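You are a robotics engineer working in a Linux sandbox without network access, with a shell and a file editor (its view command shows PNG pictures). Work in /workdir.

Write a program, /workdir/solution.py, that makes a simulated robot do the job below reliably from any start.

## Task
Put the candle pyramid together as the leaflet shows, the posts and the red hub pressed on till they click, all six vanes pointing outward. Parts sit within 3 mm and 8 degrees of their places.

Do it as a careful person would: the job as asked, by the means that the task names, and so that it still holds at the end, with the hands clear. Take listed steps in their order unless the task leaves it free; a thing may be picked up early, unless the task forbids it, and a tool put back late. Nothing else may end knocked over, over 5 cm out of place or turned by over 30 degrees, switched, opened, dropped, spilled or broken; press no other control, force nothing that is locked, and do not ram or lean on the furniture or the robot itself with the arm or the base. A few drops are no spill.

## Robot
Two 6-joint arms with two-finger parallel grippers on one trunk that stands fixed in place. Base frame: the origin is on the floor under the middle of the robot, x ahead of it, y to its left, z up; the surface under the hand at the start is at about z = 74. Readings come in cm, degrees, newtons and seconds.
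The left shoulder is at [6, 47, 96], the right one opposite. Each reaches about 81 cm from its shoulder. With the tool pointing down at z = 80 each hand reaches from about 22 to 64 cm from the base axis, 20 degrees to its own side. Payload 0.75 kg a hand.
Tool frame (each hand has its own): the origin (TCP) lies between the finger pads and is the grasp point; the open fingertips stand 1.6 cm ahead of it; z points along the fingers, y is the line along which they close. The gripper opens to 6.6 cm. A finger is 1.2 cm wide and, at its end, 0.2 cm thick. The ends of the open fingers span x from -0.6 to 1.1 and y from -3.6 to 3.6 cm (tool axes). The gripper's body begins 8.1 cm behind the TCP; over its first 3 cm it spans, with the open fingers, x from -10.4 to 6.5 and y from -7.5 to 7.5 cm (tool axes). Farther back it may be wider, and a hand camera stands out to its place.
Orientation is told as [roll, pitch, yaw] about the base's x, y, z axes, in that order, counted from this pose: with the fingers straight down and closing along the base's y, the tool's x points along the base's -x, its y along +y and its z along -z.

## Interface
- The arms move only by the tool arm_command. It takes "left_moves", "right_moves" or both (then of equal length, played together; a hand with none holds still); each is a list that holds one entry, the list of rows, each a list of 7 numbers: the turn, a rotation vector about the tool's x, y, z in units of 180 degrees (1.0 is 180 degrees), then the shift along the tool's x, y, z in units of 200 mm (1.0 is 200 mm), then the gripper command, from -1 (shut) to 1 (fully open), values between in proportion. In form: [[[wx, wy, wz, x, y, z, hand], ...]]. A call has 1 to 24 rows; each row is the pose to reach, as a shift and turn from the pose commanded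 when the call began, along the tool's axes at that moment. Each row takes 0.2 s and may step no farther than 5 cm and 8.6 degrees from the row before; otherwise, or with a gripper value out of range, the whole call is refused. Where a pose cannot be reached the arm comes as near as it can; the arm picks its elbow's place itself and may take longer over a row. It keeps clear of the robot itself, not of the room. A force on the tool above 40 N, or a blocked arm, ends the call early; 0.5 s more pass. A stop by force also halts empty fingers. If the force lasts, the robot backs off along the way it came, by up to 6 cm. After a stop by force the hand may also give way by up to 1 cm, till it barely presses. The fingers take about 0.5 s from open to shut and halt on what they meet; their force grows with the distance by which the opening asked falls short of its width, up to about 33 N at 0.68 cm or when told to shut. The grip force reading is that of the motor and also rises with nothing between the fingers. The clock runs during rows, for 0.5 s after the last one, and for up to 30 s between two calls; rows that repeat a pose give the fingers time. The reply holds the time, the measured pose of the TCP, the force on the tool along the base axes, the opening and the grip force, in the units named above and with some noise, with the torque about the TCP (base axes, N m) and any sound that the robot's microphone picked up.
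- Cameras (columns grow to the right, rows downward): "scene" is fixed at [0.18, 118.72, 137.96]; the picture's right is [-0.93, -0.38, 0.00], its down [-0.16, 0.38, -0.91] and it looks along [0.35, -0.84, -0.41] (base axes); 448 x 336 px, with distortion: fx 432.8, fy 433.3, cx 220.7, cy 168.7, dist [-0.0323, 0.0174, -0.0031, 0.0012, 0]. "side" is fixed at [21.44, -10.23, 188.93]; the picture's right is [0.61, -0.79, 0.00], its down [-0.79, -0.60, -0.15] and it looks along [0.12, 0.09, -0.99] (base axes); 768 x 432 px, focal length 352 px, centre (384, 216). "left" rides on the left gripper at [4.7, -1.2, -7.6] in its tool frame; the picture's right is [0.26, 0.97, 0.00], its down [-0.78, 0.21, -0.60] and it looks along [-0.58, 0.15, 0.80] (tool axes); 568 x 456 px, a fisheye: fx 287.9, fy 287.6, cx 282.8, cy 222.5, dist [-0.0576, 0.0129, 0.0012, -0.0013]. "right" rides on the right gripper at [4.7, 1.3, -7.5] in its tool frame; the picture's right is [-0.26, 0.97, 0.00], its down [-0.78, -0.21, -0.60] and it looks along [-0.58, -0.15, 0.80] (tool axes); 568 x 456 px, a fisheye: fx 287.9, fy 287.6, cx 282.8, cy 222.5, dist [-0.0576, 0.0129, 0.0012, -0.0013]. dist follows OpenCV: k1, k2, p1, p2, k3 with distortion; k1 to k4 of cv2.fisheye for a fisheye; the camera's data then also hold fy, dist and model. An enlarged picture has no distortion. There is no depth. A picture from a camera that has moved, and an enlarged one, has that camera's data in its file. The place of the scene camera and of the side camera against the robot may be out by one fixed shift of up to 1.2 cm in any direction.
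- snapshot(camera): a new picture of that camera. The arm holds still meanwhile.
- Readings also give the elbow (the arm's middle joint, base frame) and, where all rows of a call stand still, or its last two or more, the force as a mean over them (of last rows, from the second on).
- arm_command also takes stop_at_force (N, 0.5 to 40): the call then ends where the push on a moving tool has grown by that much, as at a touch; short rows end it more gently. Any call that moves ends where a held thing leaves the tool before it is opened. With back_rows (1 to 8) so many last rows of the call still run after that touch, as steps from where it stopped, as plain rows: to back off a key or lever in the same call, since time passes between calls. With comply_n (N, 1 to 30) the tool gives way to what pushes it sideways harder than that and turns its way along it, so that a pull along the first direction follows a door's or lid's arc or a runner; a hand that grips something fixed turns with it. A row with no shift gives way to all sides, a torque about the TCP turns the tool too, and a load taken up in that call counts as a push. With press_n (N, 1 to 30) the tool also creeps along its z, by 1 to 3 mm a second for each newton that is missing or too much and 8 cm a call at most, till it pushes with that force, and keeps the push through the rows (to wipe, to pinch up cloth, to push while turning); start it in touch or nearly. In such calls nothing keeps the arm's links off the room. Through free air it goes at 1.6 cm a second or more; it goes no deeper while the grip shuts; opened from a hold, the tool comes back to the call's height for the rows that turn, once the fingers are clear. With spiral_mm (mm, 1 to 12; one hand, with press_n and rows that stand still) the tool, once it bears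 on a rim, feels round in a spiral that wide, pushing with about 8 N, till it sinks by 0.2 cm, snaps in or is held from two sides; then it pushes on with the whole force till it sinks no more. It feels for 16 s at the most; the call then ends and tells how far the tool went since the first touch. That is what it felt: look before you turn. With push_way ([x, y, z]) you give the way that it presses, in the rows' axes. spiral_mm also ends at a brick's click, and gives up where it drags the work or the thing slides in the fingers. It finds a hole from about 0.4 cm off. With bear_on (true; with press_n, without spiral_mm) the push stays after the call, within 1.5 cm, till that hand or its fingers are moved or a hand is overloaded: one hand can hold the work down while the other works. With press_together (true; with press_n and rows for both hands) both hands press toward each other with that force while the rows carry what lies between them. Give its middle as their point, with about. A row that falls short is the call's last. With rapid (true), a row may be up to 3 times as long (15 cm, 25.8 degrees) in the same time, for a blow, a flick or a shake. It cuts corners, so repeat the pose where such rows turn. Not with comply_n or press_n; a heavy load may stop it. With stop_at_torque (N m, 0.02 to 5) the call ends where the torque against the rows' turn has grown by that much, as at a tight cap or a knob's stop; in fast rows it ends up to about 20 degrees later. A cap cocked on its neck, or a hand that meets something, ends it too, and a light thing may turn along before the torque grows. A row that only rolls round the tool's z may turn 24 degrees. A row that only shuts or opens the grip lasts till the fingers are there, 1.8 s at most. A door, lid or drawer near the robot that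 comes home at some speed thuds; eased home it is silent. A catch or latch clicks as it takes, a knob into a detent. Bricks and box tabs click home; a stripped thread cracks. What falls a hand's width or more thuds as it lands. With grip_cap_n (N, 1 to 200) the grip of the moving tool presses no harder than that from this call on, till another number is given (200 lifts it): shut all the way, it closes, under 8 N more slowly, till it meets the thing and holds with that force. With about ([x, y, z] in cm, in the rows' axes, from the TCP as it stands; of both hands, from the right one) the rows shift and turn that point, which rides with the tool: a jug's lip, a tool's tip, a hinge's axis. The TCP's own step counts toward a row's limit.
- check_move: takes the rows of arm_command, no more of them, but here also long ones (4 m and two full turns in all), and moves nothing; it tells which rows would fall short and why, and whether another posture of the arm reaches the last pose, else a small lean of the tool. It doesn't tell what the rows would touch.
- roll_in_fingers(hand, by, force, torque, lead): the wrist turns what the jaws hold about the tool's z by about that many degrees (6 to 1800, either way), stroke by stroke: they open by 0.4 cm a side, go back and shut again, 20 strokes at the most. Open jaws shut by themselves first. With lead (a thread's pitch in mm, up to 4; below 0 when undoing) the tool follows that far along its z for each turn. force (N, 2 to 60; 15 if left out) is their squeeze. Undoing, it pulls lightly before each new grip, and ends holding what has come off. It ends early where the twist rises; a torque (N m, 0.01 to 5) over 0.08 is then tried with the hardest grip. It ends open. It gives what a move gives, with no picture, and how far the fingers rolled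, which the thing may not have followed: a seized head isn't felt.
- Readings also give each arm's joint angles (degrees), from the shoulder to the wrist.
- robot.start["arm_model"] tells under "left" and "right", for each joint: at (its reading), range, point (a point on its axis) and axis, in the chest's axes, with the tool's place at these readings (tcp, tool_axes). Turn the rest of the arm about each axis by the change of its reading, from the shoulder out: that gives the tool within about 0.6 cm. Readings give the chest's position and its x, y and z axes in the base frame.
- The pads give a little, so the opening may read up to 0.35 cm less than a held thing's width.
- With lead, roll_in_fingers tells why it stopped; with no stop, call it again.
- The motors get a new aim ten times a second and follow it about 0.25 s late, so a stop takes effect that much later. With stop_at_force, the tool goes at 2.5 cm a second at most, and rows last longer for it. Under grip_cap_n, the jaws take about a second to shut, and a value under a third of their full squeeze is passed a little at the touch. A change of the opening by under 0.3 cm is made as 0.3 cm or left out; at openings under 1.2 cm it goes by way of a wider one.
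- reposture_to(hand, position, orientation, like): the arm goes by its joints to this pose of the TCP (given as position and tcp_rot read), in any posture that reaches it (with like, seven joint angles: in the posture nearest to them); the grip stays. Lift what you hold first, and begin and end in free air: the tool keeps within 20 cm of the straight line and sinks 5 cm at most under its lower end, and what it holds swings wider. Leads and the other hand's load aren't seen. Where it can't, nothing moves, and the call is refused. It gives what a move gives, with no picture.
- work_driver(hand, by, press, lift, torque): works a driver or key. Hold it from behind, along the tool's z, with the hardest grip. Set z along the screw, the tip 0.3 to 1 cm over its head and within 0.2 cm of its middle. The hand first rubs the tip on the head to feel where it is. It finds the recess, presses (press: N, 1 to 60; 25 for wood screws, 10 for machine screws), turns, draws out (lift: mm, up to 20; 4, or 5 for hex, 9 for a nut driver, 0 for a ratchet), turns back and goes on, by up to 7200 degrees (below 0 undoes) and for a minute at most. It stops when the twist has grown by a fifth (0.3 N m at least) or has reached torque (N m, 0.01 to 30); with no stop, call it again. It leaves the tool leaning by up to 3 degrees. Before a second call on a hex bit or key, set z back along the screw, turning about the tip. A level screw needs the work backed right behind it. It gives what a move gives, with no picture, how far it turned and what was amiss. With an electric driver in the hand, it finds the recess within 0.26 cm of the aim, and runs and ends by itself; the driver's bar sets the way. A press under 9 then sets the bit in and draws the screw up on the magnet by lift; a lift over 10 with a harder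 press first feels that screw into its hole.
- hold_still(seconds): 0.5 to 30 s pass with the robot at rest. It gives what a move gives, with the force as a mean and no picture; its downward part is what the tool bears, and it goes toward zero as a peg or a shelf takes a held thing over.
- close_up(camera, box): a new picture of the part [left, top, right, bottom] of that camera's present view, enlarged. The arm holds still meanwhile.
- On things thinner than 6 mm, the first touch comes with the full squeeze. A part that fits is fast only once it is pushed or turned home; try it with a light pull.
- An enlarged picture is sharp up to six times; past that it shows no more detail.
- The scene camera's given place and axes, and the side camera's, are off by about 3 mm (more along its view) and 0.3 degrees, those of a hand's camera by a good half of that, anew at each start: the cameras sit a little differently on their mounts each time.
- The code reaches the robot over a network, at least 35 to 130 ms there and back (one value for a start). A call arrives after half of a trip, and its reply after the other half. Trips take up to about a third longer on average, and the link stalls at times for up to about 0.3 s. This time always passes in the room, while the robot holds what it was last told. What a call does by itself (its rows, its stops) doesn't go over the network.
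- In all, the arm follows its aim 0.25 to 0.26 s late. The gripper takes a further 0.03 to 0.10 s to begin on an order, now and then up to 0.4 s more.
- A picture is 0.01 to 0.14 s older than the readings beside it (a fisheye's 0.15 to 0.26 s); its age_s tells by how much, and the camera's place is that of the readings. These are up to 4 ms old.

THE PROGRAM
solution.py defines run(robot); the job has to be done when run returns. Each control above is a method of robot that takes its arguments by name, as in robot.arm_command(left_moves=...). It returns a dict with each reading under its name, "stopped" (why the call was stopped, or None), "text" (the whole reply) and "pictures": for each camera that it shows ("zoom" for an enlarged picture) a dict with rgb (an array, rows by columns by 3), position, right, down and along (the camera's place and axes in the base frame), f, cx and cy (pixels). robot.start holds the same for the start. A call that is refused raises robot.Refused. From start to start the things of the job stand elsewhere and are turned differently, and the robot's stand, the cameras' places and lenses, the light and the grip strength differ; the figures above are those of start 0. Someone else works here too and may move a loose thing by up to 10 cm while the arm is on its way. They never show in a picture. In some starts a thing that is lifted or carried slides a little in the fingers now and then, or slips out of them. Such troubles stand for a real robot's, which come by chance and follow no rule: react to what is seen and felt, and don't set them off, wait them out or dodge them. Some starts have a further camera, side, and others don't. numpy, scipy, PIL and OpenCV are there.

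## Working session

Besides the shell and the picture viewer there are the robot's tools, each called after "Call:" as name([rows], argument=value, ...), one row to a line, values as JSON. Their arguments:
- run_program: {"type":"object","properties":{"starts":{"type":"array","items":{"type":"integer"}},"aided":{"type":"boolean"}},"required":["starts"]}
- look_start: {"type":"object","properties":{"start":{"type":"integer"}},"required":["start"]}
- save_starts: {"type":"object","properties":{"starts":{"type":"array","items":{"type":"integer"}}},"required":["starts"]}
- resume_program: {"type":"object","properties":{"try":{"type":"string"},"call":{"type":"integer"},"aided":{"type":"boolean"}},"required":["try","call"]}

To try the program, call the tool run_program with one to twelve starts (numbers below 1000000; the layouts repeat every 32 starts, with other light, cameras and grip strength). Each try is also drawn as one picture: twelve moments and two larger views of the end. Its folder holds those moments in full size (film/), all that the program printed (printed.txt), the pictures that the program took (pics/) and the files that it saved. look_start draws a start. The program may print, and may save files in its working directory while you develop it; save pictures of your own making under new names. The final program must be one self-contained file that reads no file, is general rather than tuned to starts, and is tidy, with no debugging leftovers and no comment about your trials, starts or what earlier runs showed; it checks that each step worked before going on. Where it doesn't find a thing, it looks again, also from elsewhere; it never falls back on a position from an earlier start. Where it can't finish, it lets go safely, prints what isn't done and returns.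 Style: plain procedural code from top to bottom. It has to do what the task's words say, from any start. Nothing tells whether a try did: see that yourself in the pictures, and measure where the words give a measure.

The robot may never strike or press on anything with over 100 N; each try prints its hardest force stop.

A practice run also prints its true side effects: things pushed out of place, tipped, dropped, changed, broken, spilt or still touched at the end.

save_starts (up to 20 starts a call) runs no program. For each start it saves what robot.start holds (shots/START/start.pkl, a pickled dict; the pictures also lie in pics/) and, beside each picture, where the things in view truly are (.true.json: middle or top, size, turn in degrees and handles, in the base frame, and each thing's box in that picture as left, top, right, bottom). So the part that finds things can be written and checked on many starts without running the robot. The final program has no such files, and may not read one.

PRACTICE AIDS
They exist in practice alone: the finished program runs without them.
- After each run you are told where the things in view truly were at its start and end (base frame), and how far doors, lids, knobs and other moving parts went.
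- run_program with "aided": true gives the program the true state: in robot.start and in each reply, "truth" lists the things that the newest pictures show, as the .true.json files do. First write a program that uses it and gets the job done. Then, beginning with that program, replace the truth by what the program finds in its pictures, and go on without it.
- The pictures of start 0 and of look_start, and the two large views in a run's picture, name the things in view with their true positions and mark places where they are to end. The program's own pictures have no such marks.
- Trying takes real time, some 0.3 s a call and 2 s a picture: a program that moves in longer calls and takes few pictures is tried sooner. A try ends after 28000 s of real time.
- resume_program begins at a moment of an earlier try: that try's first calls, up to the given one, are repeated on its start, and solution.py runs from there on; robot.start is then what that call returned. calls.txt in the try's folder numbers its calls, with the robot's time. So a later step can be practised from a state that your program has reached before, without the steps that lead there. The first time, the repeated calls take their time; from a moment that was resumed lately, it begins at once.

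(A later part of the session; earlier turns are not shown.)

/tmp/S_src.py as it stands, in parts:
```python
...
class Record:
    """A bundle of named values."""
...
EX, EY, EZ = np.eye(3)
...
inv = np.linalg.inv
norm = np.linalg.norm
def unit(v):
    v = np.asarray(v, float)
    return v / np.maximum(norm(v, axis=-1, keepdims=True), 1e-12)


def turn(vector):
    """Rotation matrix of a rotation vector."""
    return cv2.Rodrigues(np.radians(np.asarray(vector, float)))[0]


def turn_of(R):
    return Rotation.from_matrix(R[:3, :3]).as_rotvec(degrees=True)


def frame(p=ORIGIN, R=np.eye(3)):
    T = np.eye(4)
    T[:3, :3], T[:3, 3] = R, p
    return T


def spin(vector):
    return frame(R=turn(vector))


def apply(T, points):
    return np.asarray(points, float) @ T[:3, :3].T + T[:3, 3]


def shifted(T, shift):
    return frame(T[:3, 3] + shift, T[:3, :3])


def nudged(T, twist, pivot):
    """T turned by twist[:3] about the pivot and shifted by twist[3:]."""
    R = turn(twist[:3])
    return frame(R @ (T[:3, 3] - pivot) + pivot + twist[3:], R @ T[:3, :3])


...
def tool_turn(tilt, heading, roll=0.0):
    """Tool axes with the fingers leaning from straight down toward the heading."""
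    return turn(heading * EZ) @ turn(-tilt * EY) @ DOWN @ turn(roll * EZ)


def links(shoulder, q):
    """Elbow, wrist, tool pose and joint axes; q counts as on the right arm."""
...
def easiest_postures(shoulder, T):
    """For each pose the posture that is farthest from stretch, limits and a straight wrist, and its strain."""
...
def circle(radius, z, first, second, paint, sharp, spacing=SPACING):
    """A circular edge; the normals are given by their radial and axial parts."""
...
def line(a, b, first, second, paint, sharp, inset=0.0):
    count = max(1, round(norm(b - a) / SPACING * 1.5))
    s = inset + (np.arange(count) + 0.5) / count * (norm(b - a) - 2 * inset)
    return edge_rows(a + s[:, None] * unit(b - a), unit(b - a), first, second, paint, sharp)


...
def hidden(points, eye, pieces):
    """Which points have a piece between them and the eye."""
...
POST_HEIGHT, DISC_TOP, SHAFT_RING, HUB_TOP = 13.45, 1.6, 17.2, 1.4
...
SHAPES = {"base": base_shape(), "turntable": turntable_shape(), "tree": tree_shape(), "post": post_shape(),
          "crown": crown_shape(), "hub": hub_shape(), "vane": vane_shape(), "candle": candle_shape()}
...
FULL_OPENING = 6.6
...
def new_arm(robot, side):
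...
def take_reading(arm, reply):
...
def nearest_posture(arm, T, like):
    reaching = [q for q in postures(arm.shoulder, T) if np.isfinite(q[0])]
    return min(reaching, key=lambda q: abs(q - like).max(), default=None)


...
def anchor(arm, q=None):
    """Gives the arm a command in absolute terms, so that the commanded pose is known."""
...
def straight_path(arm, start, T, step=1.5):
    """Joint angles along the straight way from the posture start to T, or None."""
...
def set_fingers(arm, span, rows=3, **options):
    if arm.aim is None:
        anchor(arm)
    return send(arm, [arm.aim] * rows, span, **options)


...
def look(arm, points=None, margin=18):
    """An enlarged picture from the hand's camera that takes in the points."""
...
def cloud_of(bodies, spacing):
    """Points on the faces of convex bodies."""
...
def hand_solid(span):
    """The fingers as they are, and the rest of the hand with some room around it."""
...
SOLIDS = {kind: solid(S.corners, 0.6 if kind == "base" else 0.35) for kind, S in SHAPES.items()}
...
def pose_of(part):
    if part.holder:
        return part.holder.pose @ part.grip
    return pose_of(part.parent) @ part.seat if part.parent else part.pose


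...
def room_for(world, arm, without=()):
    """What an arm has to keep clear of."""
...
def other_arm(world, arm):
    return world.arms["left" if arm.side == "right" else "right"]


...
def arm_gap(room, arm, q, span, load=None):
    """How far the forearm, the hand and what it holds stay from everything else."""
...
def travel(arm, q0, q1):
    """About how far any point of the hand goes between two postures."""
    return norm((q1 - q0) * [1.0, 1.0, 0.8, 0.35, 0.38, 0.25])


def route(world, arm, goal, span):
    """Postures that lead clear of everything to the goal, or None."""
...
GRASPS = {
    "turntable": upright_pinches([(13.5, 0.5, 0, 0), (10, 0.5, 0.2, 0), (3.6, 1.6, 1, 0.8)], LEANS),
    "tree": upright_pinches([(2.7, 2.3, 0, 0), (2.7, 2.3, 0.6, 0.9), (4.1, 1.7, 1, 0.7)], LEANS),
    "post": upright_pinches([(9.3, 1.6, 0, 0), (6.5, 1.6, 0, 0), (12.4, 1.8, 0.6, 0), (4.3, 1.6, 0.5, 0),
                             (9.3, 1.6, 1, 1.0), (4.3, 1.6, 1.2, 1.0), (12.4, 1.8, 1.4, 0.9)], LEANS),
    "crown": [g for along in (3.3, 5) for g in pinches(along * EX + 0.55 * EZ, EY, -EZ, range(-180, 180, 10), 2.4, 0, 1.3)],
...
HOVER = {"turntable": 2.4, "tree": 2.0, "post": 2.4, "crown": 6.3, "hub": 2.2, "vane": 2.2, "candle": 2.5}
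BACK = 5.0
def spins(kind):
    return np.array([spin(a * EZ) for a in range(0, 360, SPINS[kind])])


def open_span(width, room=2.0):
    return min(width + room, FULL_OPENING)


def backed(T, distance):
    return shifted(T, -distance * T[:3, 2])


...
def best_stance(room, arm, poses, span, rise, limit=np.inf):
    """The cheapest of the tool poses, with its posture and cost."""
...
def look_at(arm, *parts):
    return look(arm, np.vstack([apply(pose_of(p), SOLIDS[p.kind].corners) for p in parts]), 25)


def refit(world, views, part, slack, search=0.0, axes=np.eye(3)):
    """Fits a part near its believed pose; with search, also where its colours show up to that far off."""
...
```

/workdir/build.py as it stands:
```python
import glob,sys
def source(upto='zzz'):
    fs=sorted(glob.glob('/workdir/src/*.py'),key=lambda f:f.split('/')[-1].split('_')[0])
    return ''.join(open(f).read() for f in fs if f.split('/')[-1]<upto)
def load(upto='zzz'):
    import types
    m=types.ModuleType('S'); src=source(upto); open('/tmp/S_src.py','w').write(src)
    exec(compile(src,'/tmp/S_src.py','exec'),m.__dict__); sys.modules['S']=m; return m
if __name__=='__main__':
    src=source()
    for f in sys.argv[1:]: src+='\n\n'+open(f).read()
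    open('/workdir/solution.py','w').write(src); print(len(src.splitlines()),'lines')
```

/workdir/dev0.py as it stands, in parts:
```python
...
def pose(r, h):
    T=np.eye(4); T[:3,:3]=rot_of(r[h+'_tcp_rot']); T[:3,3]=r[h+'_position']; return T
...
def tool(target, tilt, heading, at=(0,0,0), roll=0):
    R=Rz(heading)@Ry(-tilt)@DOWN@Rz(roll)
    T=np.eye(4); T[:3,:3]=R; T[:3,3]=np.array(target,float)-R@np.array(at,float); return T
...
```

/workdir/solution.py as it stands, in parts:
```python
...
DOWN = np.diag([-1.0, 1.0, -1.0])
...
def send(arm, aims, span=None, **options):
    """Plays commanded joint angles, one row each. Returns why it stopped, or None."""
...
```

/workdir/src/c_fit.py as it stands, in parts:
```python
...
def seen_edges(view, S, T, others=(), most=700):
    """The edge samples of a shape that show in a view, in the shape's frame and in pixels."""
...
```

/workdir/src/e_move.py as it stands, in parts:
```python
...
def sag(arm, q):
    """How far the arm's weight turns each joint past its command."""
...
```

```bash
cd /workdir && cat > src/j_act.py <<'E'


# ------------------------------------------------------------- getting around

SIGHT = unit([-0.26, 0, 0.96])
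VIEW_TURNS = np.array([tool_turn(tilt, heading) for tilt in (-10, 5, 20, 35, 50, 62, 74) for heading in range(-180, 180, 12)])


def go(world, arm, goal, span=None):
    """Takes the arm round everything to a posture. Where the wrist is straight, it goes by its joints."""
    span = arm.span if span is None else span
    path = route(world, arm, goal, max(span, arm.opening) if not arm.load else arm.opening)
    if path is None:
        return False
    pending = []
    for a, b in zip([arm.q, *path], path):
        steps = np.linspace(a, b, 60)
        straight = np.flatnonzero(abs(steps[:, 4]) < 8)
        if len(straight):
            entry, way_out = steps[max(straight[0] - 1, 0)], steps[min(straight[-1] + 1, 59)]
            if straight[0] and follow(arm, pending + [entry], rest=0, span=span):
                return False
            for q in np.linspace(entry, way_out, int(travel(arm, entry, way_out) / 15) + 2)[1:]:
                anchor(arm, q)
            pending = []
        pending.append(b)
    return not follow(arm, pending, span=span)


def glide(arm, T, pace=1.5, **options):
    """Moves the tool straight to T."""
    path = straight_path(arm, arm.q, T)
    return "out of reach" if path is None else follow(arm, path, pace, **options)


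def park(world, arm):
    T = frame([28, 1.05 * arm.shoulder[1], 107], tool_turn(0, 0))
    goal = easiest_postures(arm.shoulder, T)[0]
    return travel(arm, arm.q, goal) < 3 or go(world, arm, goal)


def viewpoint(world, arm, points, distances=(15, 20, 27), unlike=(), shown=()):
    """A posture from which the arm's camera sees the points, from another side than the given ways."""
    focus, room = points.mean(0), room_for(world, arm)
    sights = np.tile(VIEW_TURNS @ SIGHT, (len(distances), 1))
    eyes = focus - sights * np.repeat(distances, len(VIEW_TURNS))[:, None]
    poses = np.tile(np.eye(4), (len(eyes), 1, 1))
    poses[:, :3, :3] = np.tile(VIEW_TURNS, (len(distances), 1, 1))
    poses[:, :3, 3] = eyes - poses[:, :3, :3] @ arm.mount[:3, 3]
    q, costs = easiest_postures(arm.shoulder, poses)
    costs = 0.5 * costs + norm(eyes - focus, axis=1) / 8 + 2 * sights[:, 2] ** 4
    costs += np.nan_to_num(norm(q - arm.q, axis=1)) / 200 + sum(3 * (sights @ unit(way)) ** 2 for way in unlike)
    other = other_arm(world, arm)
    pieces = np.concatenate([hand_solid(round(other.opening, 1)).planes @ inv(other.pose)]
                            + [SOLIDS[p.kind].planes @ inv(pose_of(p)) for p in world.parts if p not in shown])
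    best, goal = np.inf, None
    for k in np.argsort(costs):
        if costs[k] >= best:
            break
        cost = costs[k] + 6 * hidden(points, eyes[k], pieces).mean()
        if cost < best and arm_gap(room, arm, q[k], FULL_OPENING, arm.load) > 2.2:
            best, goal = cost, q[k]
    return goal
E
cat > v/dev.py <<'E'
np.set_printoptions(precision=2,suppress=True,linewidth=200)
import pickle as _pk, time as _tm, os as _os, re as _re
class Trace:
    def __init__(s,robot,n=0): s._r=robot; s.start=robot.start; s.Refused=robot.Refused; s.n=n; s.t=0; s.last=None
    def __getattr__(s,name):
        f=getattr(s._r,name)
        def g(**k):
            s.n+=1; r=f(**k); s.t=r.get('time_s',s.t); s.last=r
            extra=[l for l in r.get('text','').split('\n') if _re.search('click|thud|crack|sound|heard|slid|left the',l)]
            if r.get('stopped') or extra: print('   [%d] %s STOP=%s %s'%(s.n,name,r.get('stopped'),extra))
            return r
        return g
DBG=Record(n=0,moves=[],robot=None)
def say(*a): print('[%d %.0fs]'%(DBG.robot.n,DBG.robot.t),*a,flush=True)
def snap(tag,view,items=()):
    im=np.clip(view.rgb,0,255).astype(np.uint8)[:,:,::-1].copy()
    for S,T in items:
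        E=seen_edges(view,S,T,most=1500)
        for p in E.pixels.round().astype(int): im[p[1]:p[1]+2,p[0]:p[0]+1]=(255,60,255)
    DBG.n+=1; cv2.putText(im,'%d %s'%(DBG.n,tag),(4,20),0,0.65,(0,255,255),2); cv2.imwrite('d%03d_%s.jpg'%(DBG.n,tag.split()[0]),im,[1,88])
_follow=follow
def follow(arm,path,pace=3.5,rest=2,span=None,free=True,**k):
    q0,b0=arm.q,arm.bias; s=_follow(arm,path,pace,rest,span,free,**k)
    if not s and rest and free: DBG.moves.append((arm.side,q0,np.array(path),arm.aim,arm.q,arm.offsets,b0,arm.load is not None))
    if s: say('follow:',s,arm.q-path[-1])
    return s
def save(world,name):
    arms=list(world.arms.values()); keep=[(a.robot,a.reply) for a in arms]; r=world.robot
    for a in arms: a.robot=None; a.reply=None
    world.robot=None
    ids={}; 
    class P(_pk.Pickler):
        def reducer_override(s,o):
            if isinstance(o,Record): return (__import__('argparse').Namespace,(),o.__dict__)
            return NotImplemented
    with open(name+'.pkl','wb') as f: P(f).dump((world,r.n))
    for a,(x,y) in zip(arms,keep): a.robot,a.reply=x,y
    world.robot=r; _pk.dump(DBG.moves,open('moves.pkl','wb')); say('saved',name)
def restore(robot,path):
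    class U(_pk.Unpickler):
        def find_class(s,m,n): return Record if n=='Namespace' else super().find_class(m,n)
    world,n=U(open(path,'rb')).load(); robot=DBG.robot=world.robot=Trace(robot,n)
    for a in world.arms.values(): a.robot=robot; take_reading(a,robot.start); a.aim=None
    return world
E
cat > v/exp8.py <<'E'
def part_at(kind,T): return Record(kind=kind,pose=T,parent=None,holder=None)
def vane_at(c,y,t):
    R=turn(y*EZ)@turn(-t*EX); return part_at('vane',frame(c-R@[3.9,0,0.6],R))
def world0(robot):
    robot=DBG.robot=Trace(robot)
    W=Record(robot=robot,arms={s:new_arm(robot,s) for s in ('left','right')},table=74.0,chance=np.random.default_rng(0))
    tun,B=_pk.load(open('/workdir/v/cal.pkl','rb'))[0]
    for k,a in enumerate(W.arms.values()): a.offsets=tun[12*k:12*k+6]; a.mount=nudged(a.given_mount,tun[12*k+6:12*k+12],a.given_mount[:3,3]); take_reading(a,robot.start)
    W.fixtures=cloud_of([np.array([[64,-14,74],[64,26,74],[80,-14,74],[80,26,74],[80,-14,98],[80,26,98.]])],1.2)
    W.parts=[part_at('base',B),part_at('turntable',frame([55,23.2,75.8],turn(30*EZ)))]+[part_at('tree',frame([*p,75])) for p in ((29.5,32.2),(40.9,40.5),(40.3,27.7))]
    W.parts+=[part_at('post',frame([36,y,75.7])) for y in (41.7,36.2,30.7)]+[part_at('crown',frame([53.7,41,74],turn(-38*EZ))),part_at('hub',frame([28.6,-15.3,74]))]
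    W.parts+=[part_at('candle',frame([33.5,y,74.4])) for y in (-26.3,-31.8,-37.3)]
    W.parts+=[vane_at(*a) for a in (([49.1,-29.4,75.4],-108,33),([44.6,-16.3,75.1],153,78),([49,-40.6,75.1],-92,76),([37.3,-45.5,75.1],-57,76),([65.6,-26.7,75.1],-35,76),([69.6,-38.9,75.1],-92,76))]
    return W
def goals_of(parent,seats,kind): return np.array([pose_of(parent)@s@r for s in seats for r in spins(kind)])
def plan(W,arm,part,parent,seats):
    t=_tm.time(); room=room_for(W,arm,[part]); best=Record(cost=np.inf); here=pose_of(part)@spins(part.kind); there=goals_of(parent,seats,part.kind)
    gs=[g for g in GRASPS[part.kind] if g.final]; low=[g.cost+sum(easiest_postures(arm.shoulder,p@g.pose)[1].min() for p in (here,there)) for g in gs]
    for k in np.argsort(low):
        if low[k]>=best.cost: break
        g=gs[k]; a=best_stance(room,arm,here@g.pose,open_span(g.width),3,best.cost-g.cost)
        if np.isinf(a.cost): continue
        b=best_stance(room,arm,there@g.pose,open_span(g.width,1),HOVER[part.kind],best.cost-g.cost-a.cost)
        if g.cost+a.cost+b.cost<best.cost: best=Record(cost=g.cost+a.cost+b.cost,grasp=g,a=a,b=b)
    if np.isfinite(best.cost): say('plan',part.kind,'%.2f+%.2f+%.2f'%(best.grasp.cost,best.a.cost,best.b.cost),'z',best.a.pose[:3,2],best.b.pose[:3,2],'G',best.grasp.pose[:3,3],'%.1fs'%(_tm.time()-t))
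    else: say('no plan',part.kind)
    return best
def settle(arm,T,tol=0.1):
    for i in range(3):
        if norm(T[:3,3]-arm.pose[:3,3])<tol: break
        glide(arm,T)
    return (arm.pose[:3,3]-T[:3,3])
def pick(W,arm,part,grasp,st):
    span=open_span(grasp.width); G=inv(part.pose)@st.pose
    if not go(W,arm,nearest_posture(arm,backed(st.pose,BACK),st.q),span): say('no route'); return False
    v=look_at(arm,part); old=part.pose
    if part.kind in('turntable','hub','crown'):
        fs=[]
        for y in range(0,120 if part.kind!='hub' else 60,15): part.pose=old@spin(y*EZ); fs.append((refit(W,[v],part,(3,3,15,1,1,0.3),2),y))
        f,y=max(fs,key=lambda f:f[0].score); part.pose=f.pose
        G=inv(frame(f.pose[:3,3]))@shifted(st.pose,f.pose[:3,3]-old[:3,3]); G=inv(f.pose)@frame(f.pose[:3,3])@G
    else: f=refit(W,[v],part,(3,3,3,1,1,0.3),2); part.pose=f.pose
    say('pre',round(f.score,2),f.pose[:3,3]-old[:3,3]); snap('pre',v,[(SHAPES[part.kind],part.pose)])
    glide(arm,backed(part.pose@G,1.5)); v2=look_at(arm,part); old=part.pose; f=refit(W,[v,v2],part,(3,3,3,1,1,0.3)); part.pose=f.pose
    say('pre2',round(f.score,2),f.pose[:3,3]-old[:3,3])
    T=part.pose@G; glide(arm,T,0.8); e0=arm.pose[:3,3]-T[:3,3]; say('at',e0,settle(arm,T,0.15))
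    set_fingers(arm,0,5); part.grip=inv(arm.pose)@part.pose; part.grip[1,3]-=apply(part.grip,apply(G,[0,0,0]))[1]; part.holder=arm; arm.load=part
    glide(arm,shifted(arm.pose,3.5*EZ),1.0,free=False); held(W,arm,part,[look_at(arm,part)]); return True
def held(W,arm,part,views,tag='held'):
    f=refit(W,views,part,(5,10,5,0.4,0.15,0.4),0.8,arm.pose[:3,:3]); D=inv(arm.pose)@f.pose@inv(part.grip); part.grip=inv(arm.pose)@f.pose
    say(tag,'open',arm.opening,'score',round(f.score,2),f.count,'turn',turn_of(D),'shift',D[:3,3])
    for v in views: snap(tag,v,[(SHAPES[part.kind],f.pose)]+([(SHAPES[W.target.kind],pose_of(W.target))] if tag!='held' else []))
    return f
def set_pose(part,T):
    if part.parent: part.seat=inv(pose_of(part.parent))@T
    else: part.pose=T
def measure(W,arm,part,parent,seat,watcher,tag):
    W.target=parent; hole=apply(pose_of(parent)@seat,[[3,3,0],[-3,-3,0],[3,-3,0],[-3,3,0]])
    pts=np.vstack([apply(pose_of(part),SOLIDS[part.kind].corners),hole,apply(pose_of(parent),SOLIDS[parent.kind].corners)])
    v=look(arm,pts,15); old=pose_of(parent); f=refit(W,[v],parent,(1,1,5,0.5,0.5,0.3),1); set_pose(parent,f.pose); D=inv(old)@f.pose
    say(tag,'parent',round(f.score,2),f.count,turn_of(D),D[:3,3]); views=[v]
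    f1=refit(W,views,part,(5,10,5,0.4,0.15,0.4),0,arm.pose[:3,:3]); own=inv(pose_of(parent)@seat)@f1.pose
    if watcher:
        w=look(watcher,pts,15); g=refit(W,[w],parent,(2,2,3,0.6,0.6,0.6),1.5); w.pose=f.pose@inv(g.pose)@w.pose; views.append(w); D=inv(f.pose)@g.pose; say('  watcher',round(g.score,2),turn_of(D),D[:3,3])
    held(W,arm,part,views,tag); E=inv(pose_of(parent)@seat)@pose_of(part); R=(pose_of(parent)@seat)[:3,:3]
    say('  rel',R@E[:3,3],'turn',R@turn_of(E),'own only',R@own[:3,3],'F',arm.force); return E
def insert(W,arm,part,parent,seats,press=0.3,watch=True,offset=(0,0,0),depth=1.3):
    kind=part.kind; room=room_for(W,arm); goals=goals_of(parent,seats,kind); w=max(arm.opening,0.5)+0.2
    st=best_stance(room,arm,goals@inv(part.grip),open_span(w,1),HOVER[kind])
    if np.isinf(st.cost): say('no stance'); return
    seat=inv(pose_of(parent))@goals[st.index]; tool=lambda h,o=(0,0,0): pose_of(parent)@seat@frame(h*EZ)@inv(part.grip)+np.pad(np.array(o)[:,None],((0,1),(3,0)))
    if not go(W,arm,nearest_posture(arm,tool(HOVER[kind]+1.0),st.q)): say('no route'); return
    glide(arm,tool(HOVER[kind]),0.8); watcher=None
    if watch:
        watcher=other_arm(W,arm); c=apply(pose_of(parent)@seat,[[0,0,0.3],[0,0,1],[0,0,2],[1,0,1],[-1,0,1],[0,1,1],[0,-1,1]])
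        q=viewpoint(W,watcher,c,unlike=[c[0]-(arm.pose@arm.mount)[:3,3]],shown=[part,parent]); 
        if q is None or not go(W,watcher,q): say('no watcher'); watcher=None
    measure(W,arm,part,parent,seat,watcher,'hover')
    T=tool(HOVER[kind]-0.6,offset); glide(arm,T,0.6); say('above',arm.pose[:3,3]-T[:3,3],settle(arm,T,0.12))
    for h in ([depth+0.4] if kind=='crown' else [])+[depth-0.5,-press]:
        T=tool(h,offset); s=glide(arm,T,0.4,free=False); say('down',h,s,arm.pose[:3,3]-T[:3,3]); measure(W,arm,part,parent,seat,watcher,'down')
    part.parent,part.seat,part.holder,arm.load=parent,inv(pose_of(parent))@pose_of(part),None,None
    set_fingers(arm,open_span(w,1.2),4); glide(arm,backed(arm.pose,BACK),1.0); W.target=parent
    v=look_at(watcher or arm,part,parent); g=refit(W,[v],parent,(2,2,5,0.6,0.6,0.6),1.5); v.pose=pose_of(parent)@inv(g.pose)@v.pose; f=refit(W,[v],part,(3,3,5,.3,.3,.5),1); E=inv(pose_of(parent)@seat)@f.pose
    say('after',round(f.score,2),E[:3,3],turn_of(E)); snap('after',v,[(SHAPES[kind],f.pose),(SHAPES[parent.kind],pose_of(parent))]); set_pose(part,f.pose)
    if watcher: park(W,watcher)
def job(W,arm,part,parent,seats,**k):
    park(W,other_arm(W,arm)); p=plan(W,arm,part,parent,seats)
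    if np.isfinite(p.cost) and pick(W,arm,part,p.grasp,p.a): insert(W,arm,part,parent,seats,**k)
def ring(r,z,n,first=0): return [spin((first+360*k/n)*EZ)@frame([r,0,z]) for k in range(n)]
E
cat > v/run8.py <<'E'
def run(robot):
    W=world0(robot); L,R=W.arms.values(); P=W.parts; base,tt=P[:2]
    job(W,L,tt,base,[frame(0.4*EZ)],depth=1.4); save(W,'c1')
    s=ring(3.3,DISC_TOP,3); k=int(np.argmin([norm(apply(pose_of(tt),x[:3,3])-L.shoulder) for x in s]))
    job(W,L,P[4],tt,[s[k]],depth=1.0); save(W,'c2')
    job(W,L,P[5],base,ring(7.2,0,3)[1:2],press=0.9); save(W,'c3')
E
python3 build.py v/dev.py v/exp8.py v/run8.py
```

```text
1275 lines
```

Call:
run_program(starts=[0])

```text
start 0: the program ran to its end; ended at 51 s after 35 calls; force stops 0; side effects: none; picture: runs/014_start0/film.png
truly, at the start (base frame, cm): pyramid base middle [46.3, 4.2, 75.9], turned -7.0 degrees; turntable middle [55.0, 23.2, 84.2], turned -90.0 degrees; fir tree middle [29.5, 32.2, 77.4], turned 118.0 degrees; candle middle [33.5, -26.3, 77.7], turned -90.0 degrees; fir tree middle [40.9, 40.5, 77.4], turned -98.0 degrees; candle middle [33.5, -31.8, 77.7], turned -90.0 degrees; fir tree middle [40.3, 27.7, 77.4], turned 133.0 degrees; candle middle [33.5, -37.3, 77.7], turned -90.0 degrees; three-armed crown middle [55.0, 39.9, 75.3], turned -38.0 degrees; vane middle [49.1, -29.4, 75.4], turned -108.0 degrees; vane middle [44.6, -16.3, 75.1], turned 153.0 degrees; vane middle [49.0, -40.6, 75.1], turned -92.0 degrees; vane middle [37.3, -45.5, 75.1], turned -57.0 degrees; vane middle [65.6, -26.7, 75.1], turned -35.0 degrees; vane middle [69.6, -38.9, 75.1], turned -92.0 degrees; post middle [36.0, 41.7, 82.4], turned -90.0 degrees
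truly, at the end (base frame, cm): pyramid base middle [46.3, 4.2, 75.9], turned -7.0 degrees; turntable middle [46.7, 3.7, 86.6], turned -97.0 degrees; fir tree middle [29.5, 32.2, 77.4], turned 118.0 degrees; candle middle [33.5, -26.3, 77.7], turned -90.0 degrees; fir tree middle [40.9, 40.5, 77.4], turned -98.0 degrees; candle middle [33.5, -31.8, 77.7], turned -90.0 degrees; fir tree middle [40.3, 27.7, 77.4], turned 133.0 degrees; candle middle [33.5, -37.3, 77.7], turned -90.0 degrees; three-armed crown middle [55.0, 39.9, 75.3], turned -38.0 degrees; vane middle [49.1, -29.4, 75.4], turned -108.0 degrees; vane middle [44.6, -16.3, 75.1], turned 153.0 degrees; vane middle [49.0, -40.6, 75.1], turned -92.0 degrees; vane middle [37.3, -45.5, 75.1], turned -57.0 degrees; vane middle [65.6, -26.7, 75.1], turned -35.0 degrees; vane middle [69.6, -38.9, 75.1], turned -92.0 degrees; post middle [36.0, 41.7, 82.4], turned -90.0 degrees
[2 5s] plan turntable 0.00+0.00+0.00 z [ 0.22 -0.13 -0.97] [ 0.16 -0.2  -0.97] G [-0.1   0.   13.53] 0.0s
[5 8s] pre 0.79 [-0.12  0.32 -0.14]
[7 11s] pre2 0.78 [-0.    0.01 -0.02]
[10 15s] at [-0.02  0.05 -0.15] [-0.02 -0.01 -0.09]
[13 19s] held open 0.37 score 0.85 308 turn [-0.32 -1.09 -1.26] shift [-0.02 -0.09 -0.02]
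[19 30s] hover parent 0.81 359 [0.04 0.03 0.01] [-0.01  0.01  0.05]
[20 30s]   watcher 0.79 [-0.05 -0.21 -0.15] [ 0.08 -0.04 -0.11]
[20 30s] hover open 0.37 score 0.73 569 turn [ 0.29  0.65 -0.22] shift [0.02 0.   0.1 ]
[20 30s]   rel [-0.25 -0.23  2.29] turn [ 0.13  0.77 -0.  ] own only [-0.23 -0.24  2.21] F [ 2.2 -0.6  2.6]
[23 34s] above [ 0.03  0.02 -0.52] [ 0.05  0.02 -0.07]
[24 37s] down 0.8999999999999999 None [-0.01 -0.12  0.34]
[25 37s] down parent 0.77 364 [ 0.13 -0.06  0.07] [0.01 0.01 0.  ]
[26 37s]   watcher 0.76 [-0.16 -0.15 -0.2 ] [ 0.09 -0.04 -0.1 ]
[26 37s] down open 0.37 score 0.75 570 turn [-0.07 -0.65 -0.02] shift [-0.06  0.04 -0.19]
[26 37s]   rel [ 0.19 -0.27  1.44] turn [-0.89 -0.69 -0.22] own only [ 0.21 -0.28  1.37] F [ 0.3 -1.3  0.6]
[27 39s] down -0.3 None [ 0.31 -0.31  1.73]
[28 39s] down parent 0.82 321 [-0.12  0.09 -0.08] [-0.    0.01 -0.02]
[29 39s]   watcher 0.76 [-0.06 -0.25 -0.2 ] [ 0.09 -0.05 -0.08]
[29 39s] down open 0.37 score 0.74 567 turn [-0.02  1.57  0.06] shift [-0.   -0.03  0.  ]
[29 39s]   rel [ 0.38 -0.52  1.45] turn [-0.6  -0.46  0.04] own only [ 0.39 -0.52  1.39] F [-4.4  4.7  5.5]
[32 44s] after 0.59 [ 0.18 -0.62  1.45] [-0.31  0.32  0.03]
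[35 51s] saved c1
[35 51s] plan tree 0.00+0.58+0.44 z [ 0.21  0.79 -0.57] [ 0.76 -0.31 -0.57] G [-0.06  0.    2.78] 0.5s
[35 51s] no route
[35 51s] saved c2
[35 51s] plan post 0.00+0.05+0.01 z [ 0.  0. -1.] [-0.  0. -1.] G [0.1 0.  9.3] 0.1s
[35 51s] no route
[35 51s] saved c3
```

```bash
cd /workdir && cat > v/run9.py <<'E'
def run(robot):
    rng=np.random.default_rng(1); log=[]
    for side,sg in (('left',1),('right',-1)):
        a=new_arm(robot,side); anchor(a)
        for p,t,h in (([46,10*sg,103],35,-40*sg),([36,30*sg,102],10,-20*sg)):
            follow(a,[easiest_postures(a.shoulder,frame(p,tool_turn(t,h)))[0]]); base=a.aim
            for i in range(36):
                d=rng.normal(0,0.7,6)*(rng.random(6)<0.6)-0.2*(a.aim-base)*(i%3!=2)
                if i%3==2: d[:3]=0
                n=int(rng.choice([1,4])); a0,q0=a.aim,a.q
                send(a,[a0+d*(k+1)/n for k in range(n)]+[a0+d]*2); q1=a.q; q2=q1
                if i%4==0: send(a,[a.aim]*5); q2=a.q
                log.append((side,a0,q0,a.aim,q1,q2,n,a.joints))
        follow(a,[easiest_postures(a.shoulder,frame([28,50*sg,107],tool_turn(0,0)))[0]])
    _pk.dump(log,open('small.pkl','wb'))
E
python3 build.py v/dev.py v/run9.py; sed -i '/^_follow=follow/,/^    return s/d' solution.py
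```

```text
1192 lines
```

Call:
run_program(starts=[1,2])

```text
start 1: the program ran to its end; ended at 289 s after 188 calls; force stops 0; side effects: none; picture: runs/015_start1/film.png
truly, at the start (base frame, cm): pyramid base middle [47.0, -2.3, 75.9], turned 0.0 degrees; turntable middle [60.9, 17.5, 83.3], turned -35.0 degrees; fir tree middle [30.1, 23.6, 77.4], turned -164.0 degrees; candle middle [33.5, -31.3, 77.7], turned -90.0 degrees; fir tree middle [31.2, 14.4, 77.4], turned -115.0 degrees; candle middle [33.5, -36.8, 77.7], turned -90.0 degrees; fir tree middle [26.2, 14.7, 77.4], turned 63.0 degrees; candle middle [33.5, -42.3, 77.7], turned -90.0 degrees; three-armed crown middle [54.7, 37.3, 75.3], turned 126.0 degrees; vane middle [31.3, 6.0, 75.1], turned 99.0 degrees; vane middle [52.0, -23.2, 76.3], turned -90.0 degrees; vane middle [64.6, -22.5, 75.1], turned -105.0 degrees; vane middle [43.0, -35.7, 75.5], turned 36.0 degrees; vane middle [77.4, -31.5, 75.1], turned -6.0 degrees; vane middle [44.0, -19.9, 75.5], turned 80.0 degrees; post middle [36.0, 36.7, 82.4], turned -90.0 degrees
truly, at the end (base frame, cm): pyramid base middle [47.0, -2.3, 75.9], turned 0.0 degrees; turntable middle [60.9, 17.5, 83.3], turned -35.0 degrees; fir tree middle [30.1, 23.6, 77.4], turned -164.0 degrees; candle middle [33.5, -31.3, 77.7], turned -90.0 degrees; fir tree middle [31.2, 14.4, 77.4], turned -115.0 degrees; candle middle [33.5, -36.8, 77.7], turned -90.0 degrees; fir tree middle [26.2, 14.7, 77.4], turned 63.0 degrees; candle middle [33.5, -42.3, 77.7], turned -90.0 degrees; three-armed crown middle [54.7, 37.3, 75.3], turned 126.0 degrees; vane middle [31.3, 6.0, 75.1], turned 99.0 degrees; vane middle [52.0, -23.2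, 76.3], turned -90.0 degrees; vane middle [64.6, -22.5, 75.1], turned -105.0 degrees; vane middle [43.0, -35.7, 75.5], turned 36.0 degrees; vane middle [77.4, -31.5, 75.1], turned -6.0 degrees; vane middle [44.0, -19.9, 75.5], turned 80.0 degrees; post middle [36.0, 36.7, 82.4], turned -90.0 degrees

start 2: the program ran to its end; ended at 289 s after 188 calls; force stops 0; side effects: none; picture: runs/015_start2/film.png
truly, at the start (base frame, cm): pyramid base middle [52.5, -8.3, 75.9], turned -4.0 degrees; turntable middle [55.0, 13.2, 84.2], turned -90.0 degrees; fir tree middle [29.8, 6.4, 77.4], turned -22.0 degrees; candle middle [33.5, -36.3, 77.7], turned -90.0 degrees; fir tree middle [43.2, 24.1, 77.4], turned 67.0 degrees; candle middle [33.5, -41.8, 77.7], turned -90.0 degrees; fir tree middle [29.5, 19.5, 77.4], turned 30.0 degrees; candle middle [33.5, -47.3, 77.7], turned -90.0 degrees; three-armed crown middle [66.3, 29.5, 75.3], turned -12.0 degrees; vane middle [53.1, -31.8, 75.1], turned -151.0 degrees; vane middle [57.1, -25.7, 75.5], turned 8.0 degrees; vane middle [40.4, -42.7, 75.1], turned -80.0 degrees; vane middle [32.2, -15.7, 75.1], turned 36.0 degrees; vane middle [32.3, -51.9, 75.1], turned 166.0 degrees; vane middle [70.3, -36.5, 75.1], turned -100.0 degrees; post middle [36.0, 31.7, 82.4], turned -90.0 degrees
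truly, at the end (base frame, cm): pyramid base middle [52.5, -8.3, 75.9], turned -4.0 degrees; turntable middle [55.0, 13.2, 84.2], turned -90.0 degrees; fir tree middle [29.8, 6.4, 77.4], turned -22.0 degrees; candle middle [33.5, -36.3, 77.7], turned -90.0 degrees; fir tree middle [43.2, 24.1, 77.4], turned 67.0 degrees; candle middle [33.5, -41.8, 77.7], turned -90.0 degrees; fir tree middle [29.5, 19.5, 77.4], turned 30.0 degrees; candle middle [33.5, -47.3, 77.7], turned -90.0 degrees; three-armed crown middle [66.3, 29.5, 75.3], turned -12.0 degrees; vane middle [53.1, -31.8, 75.1], turned -151.0 degrees; vane middle [57.1, -25.7, 75.5], turned 8.0 degrees; vane middle [40.4, -42.7, 75.1], turned -80.0 degrees; vane middle [32.2, -15.7, 75.1], turned 36.0 degrees; vane middle [32.3, -51.9, 75.1], turned 166.0 degrees; vane middle [70.3, -36.5, 75.1], turned -100.0 degrees; post middle [36.0, 31.7, 82.4], turned -90.0 degrees
```

```bash
cd /workdir && cat > v/t1.py <<'E'
from parts import *
import glob
im=np.full((1000,1800,3),255,np.uint8)
for r,f in enumerate(sorted(glob.glob('runs/*/small.pkl'))):
    L=pickle.load(open(f,'rb'))
    for c,side in enumerate(('left','right')):
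        a=W.arms[side]; a.bias=np.zeros(6); rows=[l for l in L if l[0]==side]
        for j in range(6):
            # x: tension asked (new aim + sag - old q), y: movement
            x=np.array([l[3][j]+sag(a,l[4])[j]-l[2][j] for l in rows]); y=np.array([l[4][j]-l[2][j] for l in rows]); n=np.array([l[6] for l in rows]); only=np.array([abs(l[3][:3]-l[1][:3]).max()<1e-9 for l in rows])
            ox,oy=150+300*j,125+250*(2*r+c); cv2.line(im,(ox-140,oy),(ox+140,oy),(200,200,200)); cv2.line(im,(ox,oy-120),(ox,oy+120),(200,200,200)); cv2.line(im,(ox-120,oy+120),(ox+120,oy-120),(220,220,220))
            for k in (-2,-1,1,2): cv2.line(im,(ox+60*k,oy-4),(ox+60*k,oy+4),(0,0,0))
            for u,v,m,o in zip(x,y,n,only): cv2.circle(im,(int(ox+60*u),int(oy-60*v)),2,(0,160,0) if o else (0,0,255) if m==1 else (255,0,0),-1)
        print(f,side,'creep',np.std([l[5]-l[4] for l in rows[::4]],0),'q-joints',np.std([l[5]-l[7] for l in rows],0))
cv2.imwrite('v/a.png',im)
E
./py v/t1.py
```

```text
runs/015_start1/small.pkl left creep [0.05 0.03 0.05 0.08 0.06 0.06] q-joints [0.04 0.04 0.06 0.05 0.06 0.07]
runs/015_start1/small.pkl right creep [0.02 0.03 0.07 0.03 0.06 0.03] q-joints [0.04 0.04 0.05 0.05 0.05 0.06]
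runs/015_start2/small.pkl left creep [0.02 0.02 0.04 0.03 0.09 0.04] q-joints [0.04 0.03 0.05 0.05 0.06 0.07]
runs/015_start2/small.pkl right creep [0.03 0.03 0.06 0.04 0.05 0.06] q-joints [0.04 0.04 0.06 0.06 0.06 0.06]
```

View /workdir/v/a.png

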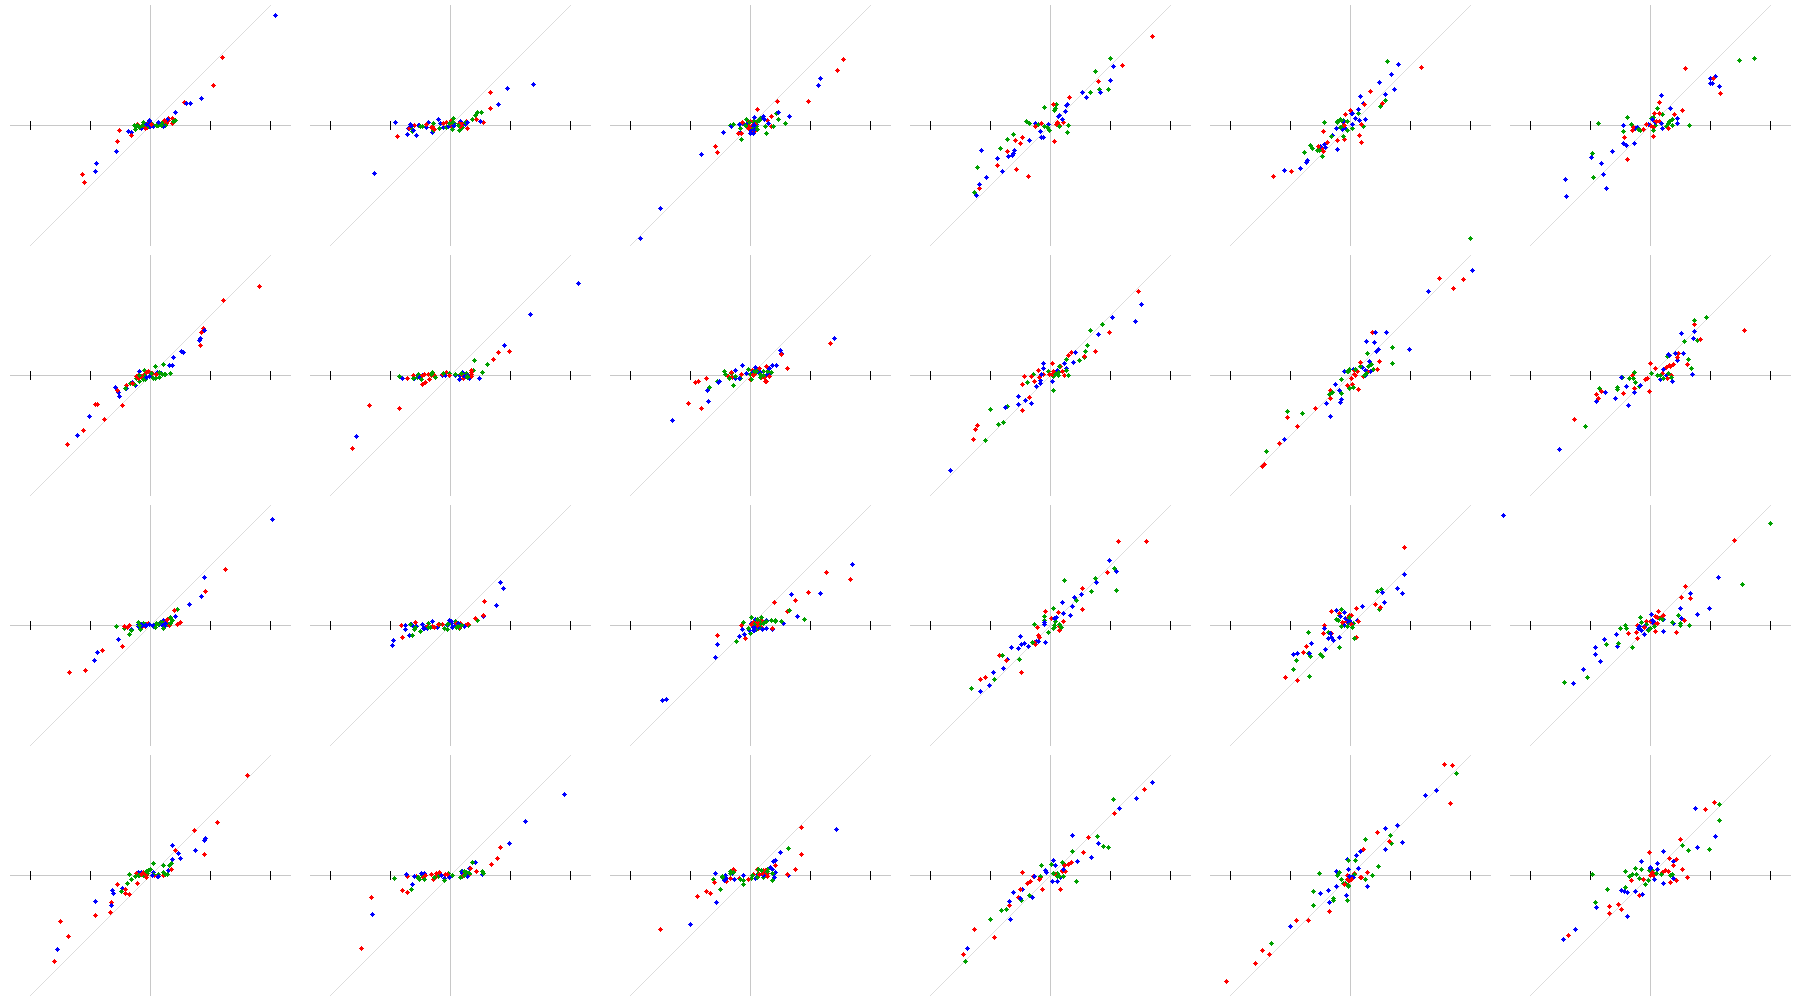

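```bash
cd /workdir && cat > v/t1.py <<'E'
from parts import *
import glob
R=[]
for r,f in enumerate(sorted(glob.glob('runs/*/small.pkl'))):
    L=pickle.load(open(f,'rb'))
    for g in range(4):
        rows=L[36*g:36*g+36]; a=W.arms[rows[0][0]]; a.bias=np.zeros(6)
        e0=np.array([l[2]-l[1]-sag(a,l[2]) for l in rows]); e1=np.array([l[4]-l[3]-sag(a,l[4]) for l in rows]); m=e1.mean(0)
        for l,x,y in zip(rows,e0-m,e1-m):
            A,B=links(a.shoulder,l[1])[2],links(a.shoulder,l[3])[2]
            R.append((x,y,l[6],l[3]-l[1],norm(A[:3,3]-B[:3,3]),norm(turn_of(inv(A)@B)),l[4]-l[2]))
x,y,n,d,dp,da,dq=[np.array(c) for c in zip(*R)]
print('std e',y.std(0),'corr',[np.corrcoef(x[:,j],y[:,j])[0,1].round(2) for j in range(6)])
for name,sel in (('none',dp<1e-6),('n1',(n==1)&(dp>0)),('n4',(n==4)&(dp>0)),('dp<.1',(dp>0)&(dp<0.1)),('dp<.3',(dp>0.1)&(dp<0.3)),('dp<.6',(dp>0.3)&(dp<0.6)),('dp>.6',dp>0.6)):
    s=sel&(abs(d[:,4])<1e-9); print(name,sel.sum(),'de',(y-x)[sel].std(0),'e',y[sel].std(0),'| q4 not commanded',s.sum(),dq[s,4].std().round(2))
print(np.corrcoef((y-x).T).round(2))
for j in range(6):
    s=abs(dq[:,j])>0.35; A=np.c_[np.sign(dq[s,j]),x[s,j]]; c=np.linalg.lstsq(A,y[s,j],rcond=None)[0]; print(j,s.sum(),c,(A@c-y[s,j]).std().round(3))
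E
./py v/t1.py
```

```text
std e [0.21 0.36 0.27 0.21 0.2  0.29] corr [np.float64(0.54), np.float64(0.49), np.float64(0.53), np.float64(0.17), np.float64(0.14), np.float64(0.3)]
none 14 de [0.07 0.07 0.08 0.08 0.15 0.14] e [0.24 0.23 0.25 0.14 0.17 0.3 ] | q4 not commanded 14 0.15
n1 126 de [0.22 0.34 0.29 0.27 0.24 0.36] e [0.22 0.36 0.29 0.22 0.21 0.3 ] | q4 not commanded 18 0.21
n4 148 de [0.2  0.4  0.25 0.27 0.28 0.35] e [0.19 0.36 0.24 0.2  0.19 0.28] | q4 not commanded 12 0.19
dp<.1 16 de [0.06 0.08 0.1  0.22 0.3  0.22] e [0.17 0.37 0.2  0.18 0.22 0.31] | q4 not commanded 4 0.06
dp<.3 74 de [0.09 0.13 0.09 0.25 0.23 0.3 ] e [0.16 0.29 0.22 0.23 0.21 0.3 ] | q4 not commanded 20 0.22
dp<.6 80 de [0.19 0.32 0.22 0.27 0.26 0.34] e [0.19 0.3  0.22 0.18 0.19 0.28] | q4 not commanded 4 0.14
dp>.6 104 de [0.28 0.53 0.37 0.29 0.28 0.4 ] e [0.24 0.42 0.33 0.21 0.19 0.29] | q4 not commanded 2 0.09
[[ 1.   -0.17 -0.11 -0.07 -0.07 -0.01]
 [-0.17  1.   -0.06 -0.02  0.14  0.15]
 [-0.11 -0.06  1.    0.1  -0.07 -0.01]
 [-0.07 -0.02  0.1   1.    0.09 -0.39]
 [-0.07  0.14 -0.07  0.09  1.    0.01]
 [-0.01  0.15 -0.01 -0.39  0.01  1.  ]]
0 60 [-0.22  0.23] 0.137
1 23 [-0.44  0.19] 0.141
2 38 [-0.32 -0.03] 0.208
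3 125 [-0.12 -0.16] 0.184
4 115 [-0.02  0.01] 0.205
5 84 [-0.19 -0.09] 0.264
```

```bash
cd /workdir && cat > v/run9.py <<'E'
def run(robot):
    rng=np.random.default_rng(1); log=[]
    a=new_arm(robot,'left'); anchor(a); T0=frame([46,10,103],tool_turn(35,-40)); q0=easiest_postures(a.shoulder,T0)[0]
    follow(a,[q0]); base=a.aim
    def rep(aim):
        T=links(a.shoulder,aim)[2]; ang=Rotation.from_matrix(T[:3,:3]@DOWN).as_euler('xyz',degrees=True)
        take_reading(a,robot.reposture_to(hand='left',position=T[:3,3].tolist(),orientation=ang.tolist(),like=np.insert(aim*a.signs,2,0.).tolist())); a.aim=aim
    low=nearest_posture(a,shifted(links(a.shoulder,base)[2],-1.2*EZ),base)
    for mode in ('rep','rows0','rows5','slow','force'):
        out=[]
        for i in range(8):
            rep(base); 
            if mode=='rep': rep(low); send(a,[a.aim]*2)
            if mode=='rows0': send(a,[low]); send(a,[a.aim]*2)
            if mode=='rows5': send(a,[low]*6)
            if mode=='slow': send(a,[base+(low-base)*(k+1)/20 for k in range(20)]+[low]*2)
            if mode=='force': send(a,[low]*3,stop_at_force=35)
            out.append(np.r_[a.pose[:3,3],a.q])
        out=np.array(out); print(mode,'mean',out.mean(0)-np.r_[T0[:3,3],q0],'std',out.std(0))
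    out=[]
    for i in range(8):
        rep(base); send(a,[a.aim]*2); p0=a.pose; q1=a.q; R=links(a.shoulder,base)[2][:3,:3]
        send(a,[base]*2,press_n=4,push_way=(R.T@-EZ).tolist()); out.append(np.r_[a.pose[:3,3]-p0[:3,3],a.q-q1]); print(out[-1],a.reply['time_s'])
    print(a.reply['text'])
E
python3 build.py v/dev.py v/run9.py; sed -i '/^_follow=follow/,/^    return s/d' solution.py
```

```text
1201 lines
```

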